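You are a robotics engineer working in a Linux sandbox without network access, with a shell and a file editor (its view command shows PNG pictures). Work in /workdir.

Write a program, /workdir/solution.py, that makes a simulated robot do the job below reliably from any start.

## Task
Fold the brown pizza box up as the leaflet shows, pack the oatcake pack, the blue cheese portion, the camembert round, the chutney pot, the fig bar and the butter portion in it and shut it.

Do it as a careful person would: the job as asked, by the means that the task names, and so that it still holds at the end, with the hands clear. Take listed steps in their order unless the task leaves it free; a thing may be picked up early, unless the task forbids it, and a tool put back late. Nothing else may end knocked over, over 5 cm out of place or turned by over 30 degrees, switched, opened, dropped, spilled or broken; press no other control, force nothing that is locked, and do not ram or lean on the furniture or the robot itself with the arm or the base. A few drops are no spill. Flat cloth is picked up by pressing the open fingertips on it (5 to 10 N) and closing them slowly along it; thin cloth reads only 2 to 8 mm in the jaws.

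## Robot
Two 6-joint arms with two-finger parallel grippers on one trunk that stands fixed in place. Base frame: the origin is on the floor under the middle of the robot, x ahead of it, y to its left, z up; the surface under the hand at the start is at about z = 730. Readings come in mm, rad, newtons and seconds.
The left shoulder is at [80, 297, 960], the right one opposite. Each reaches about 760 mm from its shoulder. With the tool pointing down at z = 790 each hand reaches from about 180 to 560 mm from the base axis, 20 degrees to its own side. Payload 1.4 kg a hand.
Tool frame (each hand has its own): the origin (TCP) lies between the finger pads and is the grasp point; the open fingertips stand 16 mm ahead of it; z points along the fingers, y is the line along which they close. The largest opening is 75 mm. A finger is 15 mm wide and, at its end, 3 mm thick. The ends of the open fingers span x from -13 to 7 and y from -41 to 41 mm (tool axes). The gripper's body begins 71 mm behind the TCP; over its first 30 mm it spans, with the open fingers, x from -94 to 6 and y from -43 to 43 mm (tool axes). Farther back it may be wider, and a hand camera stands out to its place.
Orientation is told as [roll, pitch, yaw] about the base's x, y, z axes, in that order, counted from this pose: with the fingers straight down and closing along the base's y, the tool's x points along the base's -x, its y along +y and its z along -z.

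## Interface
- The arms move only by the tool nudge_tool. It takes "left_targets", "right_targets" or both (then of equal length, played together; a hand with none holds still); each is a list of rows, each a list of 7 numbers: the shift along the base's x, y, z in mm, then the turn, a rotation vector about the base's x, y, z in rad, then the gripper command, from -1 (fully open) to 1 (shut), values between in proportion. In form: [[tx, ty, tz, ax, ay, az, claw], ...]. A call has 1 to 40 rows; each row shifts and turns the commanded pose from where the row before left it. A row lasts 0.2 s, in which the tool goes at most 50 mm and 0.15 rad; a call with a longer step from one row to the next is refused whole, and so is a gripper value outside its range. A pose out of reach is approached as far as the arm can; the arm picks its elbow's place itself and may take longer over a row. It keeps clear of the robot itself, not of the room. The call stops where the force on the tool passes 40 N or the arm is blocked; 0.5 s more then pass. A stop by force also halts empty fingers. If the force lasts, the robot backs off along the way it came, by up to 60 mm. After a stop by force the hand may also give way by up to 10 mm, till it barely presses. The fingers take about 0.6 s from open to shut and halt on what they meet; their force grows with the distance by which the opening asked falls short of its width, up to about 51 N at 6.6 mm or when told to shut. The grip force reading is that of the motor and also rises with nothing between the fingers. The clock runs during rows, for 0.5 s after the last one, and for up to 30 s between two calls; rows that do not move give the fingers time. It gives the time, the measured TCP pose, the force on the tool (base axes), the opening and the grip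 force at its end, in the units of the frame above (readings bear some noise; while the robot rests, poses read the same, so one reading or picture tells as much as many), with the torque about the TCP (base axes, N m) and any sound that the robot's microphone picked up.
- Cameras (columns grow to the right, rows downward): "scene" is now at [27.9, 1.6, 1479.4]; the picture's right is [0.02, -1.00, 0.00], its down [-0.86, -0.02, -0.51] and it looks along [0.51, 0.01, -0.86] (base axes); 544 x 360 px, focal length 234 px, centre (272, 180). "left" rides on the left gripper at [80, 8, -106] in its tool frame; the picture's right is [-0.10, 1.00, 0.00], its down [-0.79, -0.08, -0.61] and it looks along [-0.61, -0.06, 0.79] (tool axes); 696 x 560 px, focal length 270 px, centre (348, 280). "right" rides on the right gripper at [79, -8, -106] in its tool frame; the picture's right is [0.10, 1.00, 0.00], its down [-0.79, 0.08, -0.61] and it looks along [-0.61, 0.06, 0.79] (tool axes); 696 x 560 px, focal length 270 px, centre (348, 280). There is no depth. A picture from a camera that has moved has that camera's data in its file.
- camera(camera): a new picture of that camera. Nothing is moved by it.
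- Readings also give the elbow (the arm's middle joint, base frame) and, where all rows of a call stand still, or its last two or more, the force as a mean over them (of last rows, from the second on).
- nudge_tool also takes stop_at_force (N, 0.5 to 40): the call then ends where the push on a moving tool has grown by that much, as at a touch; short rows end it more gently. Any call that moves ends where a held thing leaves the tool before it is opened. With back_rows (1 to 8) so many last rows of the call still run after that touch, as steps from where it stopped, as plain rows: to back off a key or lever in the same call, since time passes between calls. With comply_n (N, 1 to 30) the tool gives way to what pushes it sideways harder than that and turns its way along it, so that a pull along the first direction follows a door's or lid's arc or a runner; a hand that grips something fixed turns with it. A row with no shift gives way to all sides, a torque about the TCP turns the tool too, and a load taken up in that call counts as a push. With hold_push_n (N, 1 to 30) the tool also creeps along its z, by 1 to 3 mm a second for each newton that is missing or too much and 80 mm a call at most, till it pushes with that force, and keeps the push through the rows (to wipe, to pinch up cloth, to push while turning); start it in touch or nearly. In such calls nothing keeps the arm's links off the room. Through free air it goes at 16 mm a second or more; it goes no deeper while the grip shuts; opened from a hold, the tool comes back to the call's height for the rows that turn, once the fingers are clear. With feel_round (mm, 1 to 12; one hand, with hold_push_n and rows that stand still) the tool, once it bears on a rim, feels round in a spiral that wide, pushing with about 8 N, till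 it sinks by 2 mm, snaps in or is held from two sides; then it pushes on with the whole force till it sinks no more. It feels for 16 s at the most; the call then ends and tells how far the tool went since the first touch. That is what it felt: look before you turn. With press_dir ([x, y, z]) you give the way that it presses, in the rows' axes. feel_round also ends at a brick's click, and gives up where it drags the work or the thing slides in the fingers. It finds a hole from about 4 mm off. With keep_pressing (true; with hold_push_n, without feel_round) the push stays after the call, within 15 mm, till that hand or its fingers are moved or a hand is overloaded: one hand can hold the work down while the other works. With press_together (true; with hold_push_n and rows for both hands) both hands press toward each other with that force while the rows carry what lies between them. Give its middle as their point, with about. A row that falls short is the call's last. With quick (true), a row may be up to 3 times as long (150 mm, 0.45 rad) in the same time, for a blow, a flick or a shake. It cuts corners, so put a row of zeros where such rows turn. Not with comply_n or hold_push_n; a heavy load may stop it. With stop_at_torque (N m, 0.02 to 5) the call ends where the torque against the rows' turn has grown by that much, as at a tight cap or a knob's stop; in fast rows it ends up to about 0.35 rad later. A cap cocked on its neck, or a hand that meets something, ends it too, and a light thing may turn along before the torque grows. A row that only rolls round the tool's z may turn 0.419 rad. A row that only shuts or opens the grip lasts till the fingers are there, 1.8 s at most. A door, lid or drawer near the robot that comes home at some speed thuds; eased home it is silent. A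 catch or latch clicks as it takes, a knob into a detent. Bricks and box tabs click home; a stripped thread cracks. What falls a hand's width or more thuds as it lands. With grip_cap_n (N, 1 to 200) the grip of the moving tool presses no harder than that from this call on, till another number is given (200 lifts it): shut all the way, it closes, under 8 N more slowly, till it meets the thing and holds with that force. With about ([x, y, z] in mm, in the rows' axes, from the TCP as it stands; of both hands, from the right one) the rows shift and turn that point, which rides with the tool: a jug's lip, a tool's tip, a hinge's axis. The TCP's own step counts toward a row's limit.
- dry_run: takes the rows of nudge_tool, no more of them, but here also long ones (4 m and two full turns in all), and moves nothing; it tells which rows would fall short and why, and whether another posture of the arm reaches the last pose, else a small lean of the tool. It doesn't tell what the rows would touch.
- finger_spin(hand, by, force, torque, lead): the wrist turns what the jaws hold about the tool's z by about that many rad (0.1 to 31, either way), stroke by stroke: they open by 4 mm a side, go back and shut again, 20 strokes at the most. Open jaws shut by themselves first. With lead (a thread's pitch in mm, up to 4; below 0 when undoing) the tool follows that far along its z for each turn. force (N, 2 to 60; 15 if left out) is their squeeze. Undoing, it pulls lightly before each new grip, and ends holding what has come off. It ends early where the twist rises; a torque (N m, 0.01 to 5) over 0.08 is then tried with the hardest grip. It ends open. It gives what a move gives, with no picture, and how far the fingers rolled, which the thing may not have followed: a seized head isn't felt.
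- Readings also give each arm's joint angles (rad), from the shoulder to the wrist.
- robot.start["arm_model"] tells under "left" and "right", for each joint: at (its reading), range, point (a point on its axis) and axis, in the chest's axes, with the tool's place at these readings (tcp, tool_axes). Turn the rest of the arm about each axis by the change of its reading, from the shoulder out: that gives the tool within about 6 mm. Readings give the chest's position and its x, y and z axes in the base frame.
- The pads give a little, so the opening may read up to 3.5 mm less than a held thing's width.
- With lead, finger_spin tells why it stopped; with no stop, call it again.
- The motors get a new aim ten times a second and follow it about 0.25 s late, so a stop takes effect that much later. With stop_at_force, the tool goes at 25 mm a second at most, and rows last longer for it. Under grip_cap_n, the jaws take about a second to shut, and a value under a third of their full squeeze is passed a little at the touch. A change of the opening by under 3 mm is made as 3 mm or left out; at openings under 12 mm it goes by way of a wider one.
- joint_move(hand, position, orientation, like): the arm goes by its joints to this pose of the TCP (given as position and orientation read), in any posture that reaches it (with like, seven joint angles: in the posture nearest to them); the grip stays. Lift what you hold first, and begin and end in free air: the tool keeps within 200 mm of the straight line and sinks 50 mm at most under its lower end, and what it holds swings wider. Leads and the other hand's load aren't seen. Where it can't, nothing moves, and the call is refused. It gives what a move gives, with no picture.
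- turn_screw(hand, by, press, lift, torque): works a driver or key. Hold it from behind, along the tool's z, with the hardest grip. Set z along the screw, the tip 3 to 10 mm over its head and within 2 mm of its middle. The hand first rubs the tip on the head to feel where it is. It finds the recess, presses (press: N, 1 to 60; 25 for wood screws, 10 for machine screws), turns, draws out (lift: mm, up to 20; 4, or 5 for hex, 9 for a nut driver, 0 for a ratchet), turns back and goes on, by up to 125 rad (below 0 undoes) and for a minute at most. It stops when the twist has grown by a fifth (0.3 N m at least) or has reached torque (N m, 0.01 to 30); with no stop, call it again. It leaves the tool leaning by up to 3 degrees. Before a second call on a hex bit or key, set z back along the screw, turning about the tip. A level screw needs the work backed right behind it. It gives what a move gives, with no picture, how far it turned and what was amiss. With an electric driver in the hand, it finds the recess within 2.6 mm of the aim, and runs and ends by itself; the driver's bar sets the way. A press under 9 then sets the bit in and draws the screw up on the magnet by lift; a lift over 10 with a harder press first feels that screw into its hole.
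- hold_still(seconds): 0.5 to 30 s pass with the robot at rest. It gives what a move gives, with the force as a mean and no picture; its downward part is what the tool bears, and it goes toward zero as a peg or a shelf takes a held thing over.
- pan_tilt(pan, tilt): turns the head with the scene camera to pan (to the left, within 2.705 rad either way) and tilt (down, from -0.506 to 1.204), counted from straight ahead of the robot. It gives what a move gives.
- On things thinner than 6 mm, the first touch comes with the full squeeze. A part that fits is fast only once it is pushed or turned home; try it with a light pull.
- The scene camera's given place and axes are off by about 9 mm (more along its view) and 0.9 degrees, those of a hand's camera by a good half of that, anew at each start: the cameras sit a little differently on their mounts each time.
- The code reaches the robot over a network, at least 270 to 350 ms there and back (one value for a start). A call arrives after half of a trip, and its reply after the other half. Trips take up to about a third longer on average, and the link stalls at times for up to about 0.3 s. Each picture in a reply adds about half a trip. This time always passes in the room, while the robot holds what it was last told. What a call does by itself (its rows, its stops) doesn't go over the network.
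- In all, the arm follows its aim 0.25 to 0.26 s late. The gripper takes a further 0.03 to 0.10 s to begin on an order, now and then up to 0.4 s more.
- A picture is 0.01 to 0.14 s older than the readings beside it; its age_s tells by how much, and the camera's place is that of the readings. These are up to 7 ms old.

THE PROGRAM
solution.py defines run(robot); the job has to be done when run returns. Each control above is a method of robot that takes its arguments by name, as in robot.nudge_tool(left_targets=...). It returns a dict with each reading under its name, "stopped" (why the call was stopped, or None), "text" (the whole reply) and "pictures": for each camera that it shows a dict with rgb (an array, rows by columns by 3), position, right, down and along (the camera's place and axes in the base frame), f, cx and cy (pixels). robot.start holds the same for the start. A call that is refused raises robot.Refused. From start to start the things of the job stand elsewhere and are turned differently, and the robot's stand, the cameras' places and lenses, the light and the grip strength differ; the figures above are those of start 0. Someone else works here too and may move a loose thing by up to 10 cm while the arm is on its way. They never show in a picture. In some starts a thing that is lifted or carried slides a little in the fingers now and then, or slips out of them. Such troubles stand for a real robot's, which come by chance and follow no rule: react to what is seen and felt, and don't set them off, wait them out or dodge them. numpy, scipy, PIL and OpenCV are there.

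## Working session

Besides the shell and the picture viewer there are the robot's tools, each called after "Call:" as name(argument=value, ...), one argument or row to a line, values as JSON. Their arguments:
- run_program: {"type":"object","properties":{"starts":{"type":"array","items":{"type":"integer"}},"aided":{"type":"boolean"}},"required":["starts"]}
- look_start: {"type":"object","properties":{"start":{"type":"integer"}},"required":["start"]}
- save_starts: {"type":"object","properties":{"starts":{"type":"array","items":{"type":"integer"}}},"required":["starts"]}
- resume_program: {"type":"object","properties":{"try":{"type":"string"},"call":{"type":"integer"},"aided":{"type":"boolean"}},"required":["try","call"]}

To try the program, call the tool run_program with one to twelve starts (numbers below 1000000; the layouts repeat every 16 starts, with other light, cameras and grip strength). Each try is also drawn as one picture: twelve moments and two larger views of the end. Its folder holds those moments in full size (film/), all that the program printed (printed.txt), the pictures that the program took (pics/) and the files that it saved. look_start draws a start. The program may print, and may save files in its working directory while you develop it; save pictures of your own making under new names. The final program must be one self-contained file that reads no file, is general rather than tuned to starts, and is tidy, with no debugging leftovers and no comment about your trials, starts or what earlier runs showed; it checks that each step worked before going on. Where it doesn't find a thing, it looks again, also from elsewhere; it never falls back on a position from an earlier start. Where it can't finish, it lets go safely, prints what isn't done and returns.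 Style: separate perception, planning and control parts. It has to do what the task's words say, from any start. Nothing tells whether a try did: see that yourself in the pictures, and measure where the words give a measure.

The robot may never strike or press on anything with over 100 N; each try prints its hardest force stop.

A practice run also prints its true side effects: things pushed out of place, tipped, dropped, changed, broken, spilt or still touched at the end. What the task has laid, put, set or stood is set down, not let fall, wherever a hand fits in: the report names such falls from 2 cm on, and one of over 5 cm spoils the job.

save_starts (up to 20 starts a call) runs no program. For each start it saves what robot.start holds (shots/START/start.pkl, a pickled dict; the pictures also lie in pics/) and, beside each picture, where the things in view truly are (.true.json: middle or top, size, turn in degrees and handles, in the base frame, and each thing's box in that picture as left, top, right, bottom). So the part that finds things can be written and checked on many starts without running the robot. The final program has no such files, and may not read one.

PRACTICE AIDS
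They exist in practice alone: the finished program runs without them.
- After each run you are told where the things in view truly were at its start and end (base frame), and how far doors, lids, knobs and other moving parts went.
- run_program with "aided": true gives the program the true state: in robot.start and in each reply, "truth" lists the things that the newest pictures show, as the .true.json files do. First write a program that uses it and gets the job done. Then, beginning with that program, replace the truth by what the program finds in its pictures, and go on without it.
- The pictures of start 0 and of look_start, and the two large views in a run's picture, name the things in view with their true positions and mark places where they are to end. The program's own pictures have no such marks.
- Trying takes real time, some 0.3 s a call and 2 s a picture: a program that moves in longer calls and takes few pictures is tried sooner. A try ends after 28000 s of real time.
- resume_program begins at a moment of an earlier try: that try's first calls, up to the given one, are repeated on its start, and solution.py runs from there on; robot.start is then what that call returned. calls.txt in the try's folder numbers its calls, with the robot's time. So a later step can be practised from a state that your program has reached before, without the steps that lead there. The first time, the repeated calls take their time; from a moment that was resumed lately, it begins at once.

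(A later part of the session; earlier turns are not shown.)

```bash
cd /workdir; ls; ls runs | tail -15; wc -l src/*.py; cat lg.sh
```

```text
an21.py
an25.py
cal.py
cal2.py
cal3.pkl
ctl.py
ctl2.py
dev.py
e1.py
e10.py
e11.py
e12.py
e13.py
e14.py
e15.py
e16.py
e17.py
e18.py
e19.py
e2.py
e20.py
e21.py
e22.py
e23.py
e24.py
e25.py
e26.py
e27.py
e28.py
e29.py
e3.py
e30.py
e31.py
e32.py
e33.py
e4.py
e5.py
e6.py
e7.py
e8.py
e9.py
fake.py
fake2.py
fitc.py
fk.sh
free.pkl
g1.py
g2.py
g3.py
g4.py
g5.py
kin.py
lay.py
lg.sh
mb.sh
mk.sh
mont.py
pics
prim.py
prim_037.py
prim_041.py
prim_050.py
prim_old.py
reach.py
rect.py
rp.py
runs
shots
show.py
sm.sh
solution.py
src
start0
t1.py
t10.py
t11.py
t12.py
t13.py
t2.py
t3.py
t4.py
t5.py
t6.py
t7.py
t8.py
t9.py
top.py
v
x1.py
059_start83
059_start85
059_start93
060_start48
060_start49
060_start50
060_start51
060_start53
060_start54
060_start57
060_start58
060_start59
060_start60
060_start62
060_start63
  219 src/a_geom.py
  395 src/b_see.py
   97 src/c_food.py
  278 src/d_ctl.py
  747 src/e_plan.py
  186 src/f_pack.py
 1922 total
#!/bin/bash
# lg.sh RUN_startK 'step words' [max lines] : log of a step
awk -v w="$2" '/^#/{on=index($0,w)>0} on&&!/taken/' /workdir/runs/$1/log.txt | sed 's/ r([-0-9 ]*)//g; s/-0\b/0/g; s/  */ /g' | cut -c1-${W:-150} | head -${3:-40}
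```

```bash
cd /workdir; cat src/d_ctl.py
```

```text
# ======================================================================================= control

FRICTION = np.array([0.0048, 0.017, 0.012, 0.013, 0.012, 0.010])    # dead band of each joint, rad
STIFFNESS = np.array([80, 80, 80, 10, 10, 10.0])                     # N m / rad
FLEX = rad([0.2, 0.03, 0.11, 0.4, 0.32, 0.3])                        # bend that the readings miss, rad / N m
HOVER, SHUT, NONE = 72.0, 75.0, np.zeros(3)


class Interrupted(Exception):
    """A move was stopped, refused or is out of reach."""


def clearance(spheres, others):
    return (norm(spheres[:, None, :3] - others[:, :3], axis=2) - spheres[:, None, 3] - others[:, 3]).min(initial=np.inf)


class Hand:
    """Turns aims for a fingertip (pose, width, push) into rows that allow for the arm's errors, sag and friction."""

    def __init__(self, name, start):
        self.name = name
        self.arm = self.nominal = Arm(start, name)
        self.offsets, self.gains = np.zeros((2, 6))
        self.aim = SimpleNamespace(width=75.0, squeeze=0.0, finger=0, load=0.0)
        self.restart(start)
        self.adrift = False

    def true_joints(self, joints):
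        return joints + self.offsets + self.gains * (joints - self.arm.home)

    def nominal_joints(self, q):
        return (q - self.offsets + self.gains * self.arm.home) / (1 + self.gains)

    def calibrate(self, arm, offsets, gains):
        joints = self.nominal_joints(self.aim.q)
        self.arm, self.offsets, self.gains = arm, offsets, gains
        self.aim.q = self.true_joints(joints)
        self.sent = copy.copy(self.aim)

    def read(self, reply):
        self.read_pose = (np.array(reply[self.name + '_position']),
                          Rotation.from_euler('xyz', reply[self.name + '_orientation']).as_matrix() @ DOWN_POSE)
        self.read_joints = self.nominal.follow(*self.read_pose, np.array(reply[self.name + '_joint angles'])[JOINTS], -0.1)[0]
        self.bent_joints = self.read_joints + FLEX * (self.arm.gravity(self.read_joints) - self.aim.torque)
        self.width, self.grip = reply[self.name + '_gripper_width'], reply[self.name + '_gripper_force']

    def restart(self, reply):
        """Aim at where the arm is, as the robot does after a stop."""
        aim = self.aim
        aim.torque, aim.lead, aim.force, aim.moment = np.zeros(6), np.zeros(6), NONE, NONE
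        self.read(reply)
        aim.q, aim.plain, aim.pose = self.q, self.read_joints, self.read_pose
        self.rows, self.sent, self.adrift = [], copy.copy(aim), True

    def cancel(self):
        self.rows, self.aim = [], copy.copy(self.sent)

    @property
    def q(self):
        return self.true_joints(self.bent_joints)

    def tip(self, finger=0):
        """Where the fingertip is, and the tool's orientation."""
        p, R = self.arm.pose(self.q)
        return p + R @ tip_offset(finger, self.width), R

    def aimed_tip(self, finger=0):
        p, R = self.arm.pose(self.aim.q)
        return p + R @ tip_offset(finger, self.aim.width), R

    def spheres(self):
        return self.arm.spheres(self.aim.q, self.aim.width)

    def holds(self, least, most):
        return least <= self.width <= most

    def joints_for(self, point, R, finger=0, width=0.0):
        """Joint angles that put the fingertip there, clear of their limits and of the trunk, or None."""
        q = self.arm.solve(point - R @ tip_offset(finger, width), R)
        if q is None:
            return None
        joints, (x, _, z, radius) = self.nominal_joints(q), self.arm.spheres(q, width)[12:].T
        free = np.minimum(joints - self.arm.low, self.arm.high - joints).min() > 0.03
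        trunk = np.hypot(np.maximum(x - 135, 0), np.maximum(abs(z - 845) - 45, 0)) - radius
        return q if free and trunk.min() > 15 else None

    def reaches(self, point, R, finger=0, width=0.0):
        return self.joints_for(point, R, finger, width) is not None

    def bearing(self, point):
        return deg(np.arctan2(*(point - self.arm.points[0])[1::-1]))

    def leaned(self, point, R):
        """The orientation nearest to R, leaning to or from the shoulder, in which the point is reached."""
        axis = cross(point - self.arm.points[0], UP)
        for lean in sorted(range(-45, 70, 3), key=abs):
            if self.reaches(point, turn(axis, lean) @ R):
                return turn(axis, lean) @ R
        raise Interrupted('out of reach')

    def claw(self):
        return float(np.clip(1 - 2 * (self.aim.width - self.aim.squeeze) / 75, -1, 1))

    def add_row(self, q, lead=1.0):
        aim = self.aim
        p, R, points, axes = self.arm.chain(q)
        aim.torque = cross(axes, p + R @ tip_offset(aim.load, aim.width) - points) @ aim.force / 1000 + axes @ aim.moment
        plain = self.nominal_joints(q) - FLEX * self.arm.gravity(q) + aim.torque * (FLEX + 1 / STIFFNESS)
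        aim.lead = np.clip(aim.lead + 4 * (plain - aim.plain), -FRICTION * lead, FRICTION * lead)
        pose = self.nominal.pose(np.clip(plain + aim.lead, self.arm.low + 0.01, self.arm.high - 0.01))
        step = np.r_[pose[0] - aim.pose[0], turn_between(aim.pose[1], pose[1])]
        count = int(max(norm(step[:3]) / 49, norm(step[3:]) / 0.148)) + 1
        self.rows += [[*map(float, step / count), self.claw()]] * count
        aim.q, aim.plain, aim.pose = q, plain, pose

    def rest(self, count):
        self.rows += [[0.0] * 6 + [self.claw()]] * count

    def go(self, point=None, R=None, width=None, squeeze=0.0, finger=None, force=NONE, moment=NONE, load=None,
           speed=120.0, swing=0.55):
        """Move the fingertip straight to a point, where it pushes with `force` and twists with `moment`.

        What is left out stays, but for the push. `load` shares the push between the fingers (-1 to 1)."""
        aim, old = self.aim, copy.copy(self.aim)
        aim.finger = aim.finger if finger is None else finger
        start, facing = self.aimed_tip(aim.finger)
        point, rotation = start if point is None else point, NONE if R is None else turn_between(facing, R)
        width, aim.squeeze = (aim.width, aim.squeeze) if width is None else (width, squeeze)
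        ends = {'width': width, 'force': force, 'moment': moment, 'load': aim.finger if load is None else load}
        count = int(max(max(norm(point - start), abs(width - old.width)) / speed / 0.2, norm(rotation) / swing / 0.2,
                        norm(force - old.force) / 4)) + 1
        for share in np.arange(1, count + 1) / count:
            for key, end in ends.items():
                setattr(aim, key, getattr(old, key) + (end - getattr(old, key)) * share)
            R = spin(rotation * share) @ facing
            q, short = self.arm.follow(start + (point - start) * share - R @ tip_offset(aim.finger, aim.width), R, aim.q)
            if short > 15:
                raise Interrupted('out of reach')
            self.add_row(q)

    def route(self, target, height):
        """Joint angles on the way to `target`: up to the height if need be, across, and down."""
        (start, _), end = self.aimed_tip(), self.arm.pose(target)
        end = end[0] + end[1] @ tip_offset(0, 0)
        corners = [start, np.r_[start[:2], max(start[2], TABLE + height)], np.r_[end[:2], max(end[2], TABLE + height)], end]
        postures, path = [self.aim.q, self.aim.q, target, target], []
        for a, b, qa, qb in zip(corners, corners[1:], postures, postures[1:]):
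            swing = max(norm(turn_between(self.arm.pose(qa)[1], self.arm.pose(qb)[1])), 0.8 * abs(qb - qa).max())
            count = int(np.ceil(max(norm(b - a) / 45, swing / 0.14) - 0.05))
            for share in np.arange(1, count + 1) / max(count, 1):
                q = qa + (qb - qa) * share
                R = self.arm.pose(q)[1]
                path.append(self.arm.follow(a + (b - a) * share - R @ tip_offset(0, 0), R, q, 0.04)[0])
        return path + [target]

    def travel(self, point, R, width, finger, obstacles):
        """Go through free air, as low as the obstacles (spheres) allow."""
        target = self.joints_for(point, R, finger, 0 if width is None else width)
        if target is None:
            raise Interrupted('out of reach')
        aim, ends, routes = self.aim, [self.aim.q, target], []
        wanted = min([12] + [clearance(self.arm.spheres(q, aim.width), obstacles) - 2 for q in ends])
        for height in (HOVER, 130, 200, 270, 330):
            path = self.route(target, height)
            routes.append((min(wanted, *(clearance(self.arm.spheres(q, aim.width), obstacles) for q in path)), -height, path))
            if routes[-1][0] == wanted:
                break
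        aim.force, aim.moment, aim.finger = NONE, NONE, finger
        for q in max(routes, key=lambda r: r[:2])[2]:
            if width is not None and self.aimed_tip()[0][2] > TABLE + HOVER - 15:
                aim.width, aim.squeeze = width, 0.0
            self.add_row(q)
        if width is not None:
            aim.width, aim.squeeze = width, 0.0
        self.rest(2)


class Body:
    """Both hands, and the calls to the robot."""

    def __init__(self, robot):
        self.robot = robot
        self.hands = self.left, self.right = Hand('left', robot.start), Hand('right', robot.start)
        self.reply, self.heard = robot.start, ''

    def other(self, hand):
        return self.left if hand is self.right else self.right

    def take(self, reply):
        self.reply = reply
        self.heard += str(reply.get('heard', ''))
        for hand in self.hands:
            hand.read(reply)

    def fell_short(self, hand):
        """How far the last call fell short of the hand's rows, in mm."""
        notes = ' '.join(str(note) for key, note in self.reply.items() if key.startswith(hand.name + ' hand out of reach'))
        hand.adrift |= bool(notes)
        return max([max(float(mm), 150 * float(angle)) for mm, angle in re.findall(r'([\d.]+) mm and ([\d.]+) rad', notes)], default=0)

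    def play(self, cap=None, slack=9):
        """Send the rows that the hands have gathered; `cap` limits their grip from here on."""
        moving = [hand for hand in self.hands if hand.rows]
        count = max([len(hand.rows) for hand in moving], default=0)
        for hand in moving:
            hand.rest(count - len(hand.rows))
        for first in range(0, count, 40):
            call = {hand.name + '_targets': hand.rows[first:first + 40] for hand in moving}
            try:
                self.take(self.robot.nudge_tool(**call, **({} if cap is None else {'grip_cap_n': cap})))
            except self.robot.Refused as refusal:
                raise Interrupted(str(refusal))
            lost = self.hands if self.reply['stopped'] else [hand for hand in moving if self.fell_short(hand) > slack]
            if lost:
                for hand in {*lost, *moving}:
                    hand.restart(self.reply)
                raise Interrupted(self.reply['stopped'] or 'fell short')
        for hand in moving:
            hand.rows, hand.sent = [], copy.copy(hand.aim)

    def wait(self, seconds):
        self.play()
        self.take(self.robot.hold_still(seconds=seconds))

    def settle(self, hand, cap=None):
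        """Play the rows, then take out what the joints' friction has left of the way."""
        self.play(cap)
        for _ in range(2):
            if norm((hand.tip()[0] - hand.aimed_tip()[0])[:2]) < 2.5:
                break
            hand.aim.lead = hand.aim.lead + hand.aim.q - hand.q
            hand.add_row(hand.aim.q, lead=1.8)
            hand.rest(1)
            self.play()

    def regain(self, hand):
        """In free air: make the robot's commanded pose known again after a stop."""
        position, R = hand.aim.pose
        angles = Rotation.from_matrix(R @ DOWN_POSE).as_euler('xyz')
        try:
            self.take(self.robot.joint_move(hand=hand.name, position=position.tolist(), orientation=angles.tolist(),
                                            like=list(self.reply[hand.name + '_joint angles'])))
            hand.adrift = False
        except self.robot.Refused:
            hand.adrift = True

    def withdraw(self, hand):
        """Let go, draw the fingers out along themselves and rise."""
        for step in range(4):
            point, R = hand.tip()
            if step and point[2] > TABLE + HOVER - 12:
                break
            try:
                if step == 0:
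                    hand.go(point, R, hand.width, finger=0)
                    hand.go(width=min(hand.width + 25, 75))
                    hand.rest(2)
                    point = point - 30 * R[:, 2]
                    hand.go(point, hand.leaned(point, R), speed=70)
                hand.go(width=75)
                hand.rest(1)
                point = point + UP * max(TABLE + HOVER + 5 - point[2], 10)
                hand.go(point, hand.leaned(point, R))
                hand.rest(1)
                self.play(cap=200)
            except Interrupted:
                hand.cancel()
        if hand.adrift:
            self.regain(hand)

    def shoot(self, hand, picture=None):
        self.play()
        other = self.other(hand)
        picture = picture or self.robot.camera(camera=hand.name)['pictures'][hand.name]
        return Shot(picture, hand.name, hand.nominal, hand.read_joints, hand.bent_joints, hand.width,
                    other.arm.spheres(other.q, other.width))
```

```bash
cd /workdir; sed -n 1,400p src/e_plan.py
```

```text
# ====================================================================================== planning

class Frame:
    """The box's axes at a place (x, y, yaw)."""

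    def __init__(self, place):
        self.place, self.R = np.array(place, float), turn(UP, place[2])
        self.origin, self.X, self.Y = np.array([place[0], place[1], TABLE]), self.R[:, 0], self.R[:, 1]

    def at(self, x, y, z):
        return self.origin + self.R @ (x, y, z)

    def local(self, points):
        return (points - self.origin) @ self.R

    def front_tool(self, roll, lean):
        """Jaws across the front wall; the fingers point to the front by `roll`, away from the robot by `lean`."""
        along = (self.Y * sin(roll) - UP * cos(roll)) * cos(lean) + self.X * sin(lean)
        return tool_axes(along, self.Y * cos(roll) + UP * sin(roll))

    def on_lid(self, back, lid, x, along, height):
        """A point of the lid for these angles of back wall and lid, `height` off its inner face."""
        wall, top, normal = (np.array([0, -cos(a), sin(a)]) for a in (back, back + lid, back + lid + 90))
        return self.at(*(np.array([x, -99.2, CARD / 2]) + 49 * wall + along * top + height * normal))


class Crease:
    """The spot where a crease of the lying blank is worked, and the finger that stands inside it."""

    SPOTS = {'near side': (-94, 0, -1), 'far side': (94, 0, 1), 'inner': (-16, 151.5, -1), 'flap': (-25, -336.5, 1),
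             'near wing': (-89.6, -257, -1), 'far wing': (89.6, -257, 1)}

    def __init__(self, name, place):
        frame, (x, y, self.finger) = Frame(place), self.SPOTS[name]
        self.name, self.length = name, PANELS[name].length
        self.point, self.out = frame.at(x, y, CARD), frame.R @ PANELS[name].out
        self.axis = cross(self.out, UP)

    def tool(self, roll, lean=0):
        """Jaws across the crease, rolled the way that the panel folds."""
        return tool_axes(self.out * sin(roll) - UP * cos(roll), -self.finger * self.out) @ turn(EY, -lean)

    def astride(self, roll, height, aside=0):
        """Tool pose with the fingertips `height` up a panel that stands at 90 + roll degrees."""
        R = self.tool(roll)
        return self.point - UP * CARD / 2 - height * R[:, 2] - aside * self.finger * R[:, 1], R

    def place_for(self, x, yaw):
        """The box's place that has this spot at x, and at its present y."""
        return np.r_[(x, self.point[1]) - (turn(UP, yaw) @ [*self.SPOTS[self.name][:2], 0])[:2], yaw]


class Site:
    """Places for the box that suit the arms' reach and keep clear of the table's edge, the tray and the back."""

    def __init__(self, edge, back, tray):
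        self.edge = edge
        self.near_crease = max(edge - 4, 314)
        far_x, near_x = np.clip(back - 150, edge + 55, 405), max(edge + 100, 400)
        self.walls = np.array([far_x, min(-220, tray - 232), 0])
        self.front = np.array([near_x, min(-130, tray - 232), 0])
        lid_y = min(-90, tray - 135)
        self.rolled = np.array([near_x, max(self.front[1], min(lid_y, -130)), 0])
        self.near_wing = np.array([self.near_crease + 98, lid_y, 0])
        self.far_wing = np.array([far_x, lid_y, 0])
        self.packing = np.array([max(edge + 95, 405), lid_y, 0])


def first(options, test):
    for option in options:
        if test(option):
            return option
    raise Interrupted('out of reach')


class Bench:
    """What all steps share: looking, going about, moving the box and trying again."""

    PARK = {'left': (np.array([300, 370, 930.0]), upright(0)), 'right': (np.array([270, -560, 930.0]), upright(-30))}

    def __init__(self, robot):
        self.body = Body(robot)
        self.left, self.right = self.body.hands
        self.belief = Belief({hand.name: hand.nominal for hand in self.body.hands})
        self.foods, self.site, self.doubts, self.located = foods(), None, {}, False
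        for hand in self.body.hands:
            if hand.name in robot.start['pictures']:
                self.belief.check_mount(self.body.shoot(hand, robot.start['pictures'][hand.name]))
        self.calibrate()

    @property
    def frame(self):
        return Frame(self.belief.place)

    def calibrate(self):
        for hand in self.body.hands:
            hand.calibrate(*self.belief.true_arm(hand.name))

    def persist(self, step, tries):
        """Repeat a step till it reports that it is done; after a mishap, free the hands first."""
        mishap = False
        for _ in range(tries):
            try:
                if mishap:
                    self.free_hands()
                mishap = False
                if step():
                    return True
            except Interrupted:
                mishap = True
        return False

    def free_hands(self):
        for hand in self.body.hands:
            hand.cancel()
        for hand in self.body.hands:
            if hand.aim.squeeze or hand.tip()[0][2] < TABLE + 150:
                self.body.withdraw(hand)
        self.belief.loosen(10, 3)
        self.park(self.left)

    def travel(self, hand, point, R, width=None, finger=0):
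        if hand.adrift and not hand.rows and hand.tip()[0][2] > TABLE + HOVER - 20:
            self.body.regain(hand)
        turns, shifts = panel_poses(self.belief.place, self.belief.angles)
        box = np.einsum('nij,nj->ni', turns[EDGE_PANEL], EDGE_POINT) + shifts[EDGE_PANEL]
        box = box[(box[:, 2] > TABLE + 30) & self.located]
        hand.travel(point, R, width, finger, np.r_[np.c_[box, np.full(len(box), 2)], self.body.other(hand).spheres()])

    def hover(self, hand, point, heading):
        for veer in (0, -25, 25, -50, 50, -75):
            with suppress(Interrupted):
                return self.travel(hand, point, hand.leaned(point, upright(heading + veer)), 60)
        raise Interrupted('out of reach')

    def park(self, hand):
        if norm(hand.aimed_tip()[0] - self.PARK[hand.name][0]) > 30:
            self.travel(hand, *self.PARK[hand.name])
            self.body.play()

    def stand_clear(self):
        self.free_hands()
        self.park(self.right)
        return True

    def expect(self, name, angle, low=None, high=None):
        """Note what a crease should be at now; with a range, it is sought there at the next inspection."""
        self.belief.set_angle(name, angle, 3)
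        self.doubts.pop(name, None)
        if low is not None:
            self.doubts[name] = (low, high)

    def look(self, hand, measure=()):
        """Update the belief from where the hand is, and seek the named creases. Gives the shot, or None."""
        shot = self.body.shoot(hand)
        self.belief.check_mount(shot)
        unknown = {name: self.doubts[name] for name in measure if name in self.doubts}
        if not self.belief.track(shot, unknown, [name for name in self.doubts if name not in unknown]):
            return None
        self.doubts = {name: span for name, span in self.doubts.items() if name not in unknown}
        self.calibrate()
        return shot

    def inspect(self, hand, spot, heading, measure=()):
        """Look at the box with the fingertips at a spot of its frame; search for it if it isn't there."""
        for _ in range(2):
            point = self.frame.at(*spot)
            self.hover(hand, np.maximum(point, (250, -999, 0)), self.belief.place[2] + heading)
            shot = self.look(hand, measure)
            if shot:
                return shot
            self.search()
        raise Interrupted('box not recognised')

    def confirm(self, hand):
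        """Look from where the hand is, before it acts."""
        if not self.look(hand):
            self.free_hands()
            self.search()
            raise Interrupted('box not where expected')

    def search(self):
        """Find the box from high up, wherever it lies on the table."""
        self.park(self.left)
        for x, y, heading in ((380, -270, 0), (370, -170, 10), (340, -380, 15)):
            self.hover(self.right, np.array([x, y, 985.0]), heading)
            shot = self.body.shoot(self.right)
            if self.belief.find(shot, np.arange(280, 640, 8.0), np.arange(-420, 40, 8.0), np.arange(-45, 40, 3.0), self.doubts):
                self.located = True
                self.calibrate()
                return shot
        raise Interrupted('box not found')

    def seek_foods(self, shot, wanted, spots, least=0.5):
        """Update the places of those foods that show near the spots; gives the others."""
        camera, missing = self.belief.camera(shot)[0], []
        for food in wanted:
            place, quality = food.seek(shot, camera, spots)
            if quality > least:
                food.place = place
            else:
                missing.append(food)
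        return missing

    def food_shot(self, hand):
        shot = self.body.shoot(hand)
        shot.mask_robot(*self.belief.camera(shot)[:2])
        return shot

    def scout(self, wanted):
        """Look for foods over the tray's side of the table, from one place after another."""
        for x, y, heading in ((370, 130, -20), (420, 210, -10), (330, 20, -20), (300, 200, 10), (420, 60, -60)):
            if wanted:
                self.hover(self.left, np.array([x, y, 930.0]), heading)
                wanted = self.seek_foods(self.food_shot(self.left), wanted, spots_around((460, 130), 250))
        return wanted

    def survey(self):
        """Find box, foods and table edge; the views from all sides also calibrate the arms."""
        shots = [self.search(), self.inspect(self.right, (-20, -150, 115), 70)]
        self.hover(self.left, np.array([370, 130, 945.0]), -20)
        shots += [self.inspect(self.right, (-30, -90, 95), -30), self.look(self.left) or self.food_shot(self.left)]
        missing = self.scout(self.seek_foods(shots[-1], self.foods, spots_around((460, 130), 250)))
        places = np.array([food.place[:2] for food in self.foods if food not in missing], 'f4')
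        if len(places) < 4:
            return False
        centre, size, angle = cv2.minAreaRect(places)
        tray = cv2.boxPoints((centre, np.add(size, 100), angle))[:, 1].min()
        turns, shifts = panel_poses(self.belief.place, self.belief.angles)
        blank = EDGE_POINT @ turns[0].T + shifts[0]
        edge = table_edge([(shot, self.belief.camera(shot)[0]) for shot in shots])
        self.site = Site(edge, blank[:, 0].max(), max(tray, blank[:, 1].max()))
        self.park(self.left)
        return True

    def drag(self, shift):
        """Slide the flat blank under a fingertip."""
        hand, start = self.right, self.frame.at(-35, -55, CARD)
        end = start + 1.1 * shift
        facing = upright(hand.bearing(start))
        R, last = hand.leaned(start + 3 * UP, hand.leaned(start + HOVER * UP, facing)), hand.leaned(end, facing)
        self.travel(hand, start + HOVER * UP, R, 12)
        hand.go(start + 6 * UP, speed=90)
        hand.go(start, force=-9 * UP)
        hand.go(start + 4 * unit(shift), force=3.5 * unit(shift) - 9 * UP)
        hand.go(end, last, force=3.5 * unit(shift) - 9 * UP, speed=50)
        hand.rest(1)
        hand.go()
        hand.go(end + HOVER * UP, hand.leaned(end + HOVER * UP, last))
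        self.body.play()
        self.belief.place[:2] += shift[:2]
        self.belief.loosen(6 + 0.15 * norm(shift), 3)

    def grip_side(self, name, y, roll, lean=0):
        """Take a standing side wall by its faces."""
        hand, crease = self.right, Crease(name, self.belief.place)
        point = crease.point + y * self.frame.Y + 20 * UP
        lean = first(range(lean, -20, -3), lambda a: all(hand.reaches(point + z * UP, crease.tool(roll, a), 0, 50) for z in (0, 52)))
        self.travel(hand, point + 52 * UP + 3 * crease.out, crease.tool(roll, lean), 50)
        hand.go(point + 3 * crease.out, speed=80)
        hand.go(point, width=3, squeeze=SHUT)
        hand.rest(4)
        self.body.play(cap=200)
        if not hand.holds(1, 10):
            raise Interrupted('missed the side wall')
        self.expect(name, 89)

    def shift(self, hands, end, start=None):
        """Carry the held box over the table to another place."""
        start = self.frame if start is None else Frame(start)
        way = end - start.place
        count = int(norm(way * [1, 1, 5]) / 20) + 1
        for hand in hands:
            (point, R), force = hand.aimed_tip(hand.aim.finger), hand.aim.force
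            for share in np.arange(1, count + 1) / count:
                frame = Frame(start.place + way * share)
                hand.go(frame.at(*start.local(point)), frame.R @ start.R.T @ R, force=force, speed=200)
            hand.rest(1)
        self.belief.place[:] = end
        self.belief.loosen(4, 1 + 0.15 * abs(way[2]))

    def let_go(self, hand, width=40):
        hand.go()
        hand.go(width=width)
        hand.rest(1)
        point, R = hand.aimed_tip(hand.aim.finger)
        point = np.r_[point[:2], max(TABLE + HOVER + 4, point[2] + 20)]
        hand.go(point, hand.leaned(point, R))
        self.body.play(cap=200)

    def astray(self, place, slack=(18, 30, 7)):
        return (abs(self.belief.place - place) > slack).any()

    def carry(self, place):
        """Move the box by its near side wall."""
        self.grip_side('near side', 20, 1)
        self.shift([self.right], place)
        self.let_go(self.right)
        self.expect('near side', 84)


class Folder:
    """Folds the blank as the leaflet shows."""

    PINCHES = [(17, 6, 0.3), (21, 6, 0.1), (14, 4, 0.3)]    # squeeze, inward pull and share of the push, try by try

    # The inner fingertip's marks for the front strip: y, z, roll, width, and push along y and z. The front wall is
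    # raised by its own face; then the outer finger backs it while the inner one wraps the rest over the ears.
    UNDER_STRIP = [(217, 40, -42, 0, 0, 0), (213, 7, -42, 0, 0, 0), (170, 8, -44, 0, -1.5, 0)]
    FRONT_UP = [(141, 22, -47, 0, -2.5, 2), (125, 36, -50, 0, -4, 2), (102, 42, -52, 0, -5, 0)]
    OVER_RIM = [(100, 58, -55, 22, -5, 1.5), (92, 68, -55, 31, -5, 0.5), (80, 72, -55, 38, -5.5, -1), (69, 66, -40, 41, -5, -2.5)]
    INNER_DOWN = [(64, 57, -25, 41, -4.5, -4), (63, 47, -10, 38, -4, -4.5), (68, 34, -2, 34, -2, -4.5), (77, 26, 0, 30, 1, -4)]

    def __init__(self, bench):
        self.bench, self.body, self.belief = bench, bench.body, bench.belief
        self.left, self.right = bench.left, bench.right
        self.overfolds, self.passes = dict.fromkeys(NAMES, 0), dict.fromkeys(NAMES, -1)

    def measure(self, name):
        """The angle of a crease of the lying blank, seen from where its panel isn't edge on."""
        x, y, _ = Crease.SPOTS[name]
        outside = 20 if 'far' in name else 100 if 'near' not in name else 70 if self.belief.angle(name) < 60 else -60
        spot = np.array([x, y, HOVER + 6]) + outside * PANELS[name].out
        self.bench.inspect(self.right, spot, 0 if name in ('inner', 'flap') else 90, [name])
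        return self.belief.angle(name)

    def land(self, crease, inset, roll, push, load, width):
        """Press the inner finger on the card beside a crease, the outer one beyond the panel's edge."""
        hand, point = self.right, crease.point - inset * crease.out
        self.bench.travel(hand, point + (HOVER - 5) * UP, crease.tool(roll), width, crease.finger)
        hand.go(point + 20 * UP, speed=80)
        hand.rest(1)
        self.body.settle(hand, cap=200)
        hand.go(point + 2 * UP, speed=35)
        hand.rest(1)
        hand.go(point, force=-push * UP, load=load * crease.finger)
        self.body.play()
        self.belief.loosen(9, 2.5)

    def leave(self, crease, roll, width):
        hand = self.right
        point = hand.aimed_tip(crease.finger)[0]
        hand.go(point, crease.tool(roll), hand.width, 2, force=-6 * UP)
        hand.go(width=width, force=-6 * UP)
        hand.go(point + 5 * UP)
        hand.go(point + HOVER * UP, crease.tool(0))
        self.body.play(cap=200)

    def lift(self, crease, inset=18, top=24):
        """Pinch a flat panel's edge against the finger that pins the card, and roll it off the table."""
        hand, (cap, pull, load) = self.right, self.PINCHES[self.passes[crease.name] // 2 % len(self.PINCHES)]
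        self.bench.expect(crease.name, 12, 0, 40)
        self.land(crease, inset, -4, 21, load - 0.1, min(crease.length + inset + 10, 75))
        hand.go(width=crease.length + inset - 2, squeeze=8, force=-21 * UP - pull * crease.out, load=load * crease.finger)
        hand.rest(2)
        self.body.play(cap=cap)
        hand.go(R=crease.tool(8), width=hand.width, squeeze=25, force=-21 * UP - pull * crease.out, swing=0.14)
        hand.go(R=crease.tool(top), force=-19 * UP - 2 * crease.out, swing=0.25)
        self.body.play()
        self.leave(crease, top - 12, 75)

    def roll_up(self, crease, angle, top=52, inset=8):
        """Hold a lifted panel between its edge and its crease, and roll it further."""
        hand, out = self.right, crease.out
        top = first(range(top, 20, -2), lambda roll: hand.reaches(crease.point, crease.tool(roll + 1), crease.finger, 45))
        width = inset + crease.length * cos(angle + 3) + 1.5 * sin(angle)
        self.bench.expect(crease.name, 28, 0, 48)
        self.land(crease, inset, -3, 19, 0.6 if angle < 15 else 1, min(width + 18, 75))
        hand.go(crease.point - (inset - 3) * out, width=width, squeeze=10, force=-19 * UP - 2 * out)
        hand.rest(3)
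        self.body.play(cap=11)
        hand.go(R=crease.tool(0.4 * top), width=hand.width, squeeze=25, force=-18 * UP - out, moment=0.25 * crease.axis, swing=0.3)
        self.body.play(cap=14)
        hand.go(R=crease.tool(top), width=hand.width, squeeze=25, force=-15 * UP, moment=0.4 * crease.axis, swing=0.25)
        self.body.play(cap=17)
        self.leave(crease, top - 22, 68)

    def bend_over(self, crease, angle, top, work, end):
        """Take a half-raised panel by its faces and, with the box at `work`, bend it so far over that it
        springs back to upright. The box is left at `end`."""
        hand, name, length = self.right, crease.name, crease.length
        roll = first(np.arange(max(-14, angle - 92), 12, 2), lambda r: all(hand.reaches(*crease.astride(r, h, 20)) for h in (10, 70)))
        gap = 90 + roll - angle
        inner, outer = -8 if angle < 60 else -18, max(length * sin(gap), 0) + 18
        low = max(outer * np.tan(rad(-roll)) + 1, 4)
        height = np.clip(length * (1 - cos(gap)) + low - 3, 10, length - 20)
        if angle > 60:
            low = height = length - 26
        point, R = crease.astride(roll, low, (inner + outer) / 2)
        self.bench.travel(hand, point + 64 * UP, R, outer - inner)
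        hand.go(point + 40 * UP, speed=70)
        hand.rest(1)
        self.body.settle(hand, cap=200)
        self.bench.expect(name, angle, 0, 100)
        self.belief.loosen(8, 2)
        hand.go(point, speed=45)
        hand.go(force=-2 * UP)
        hand.go(*crease.astride(roll, height), 3, SHUT, force=-5 * UP, moment=0.4 * crease.axis, speed=70)
```

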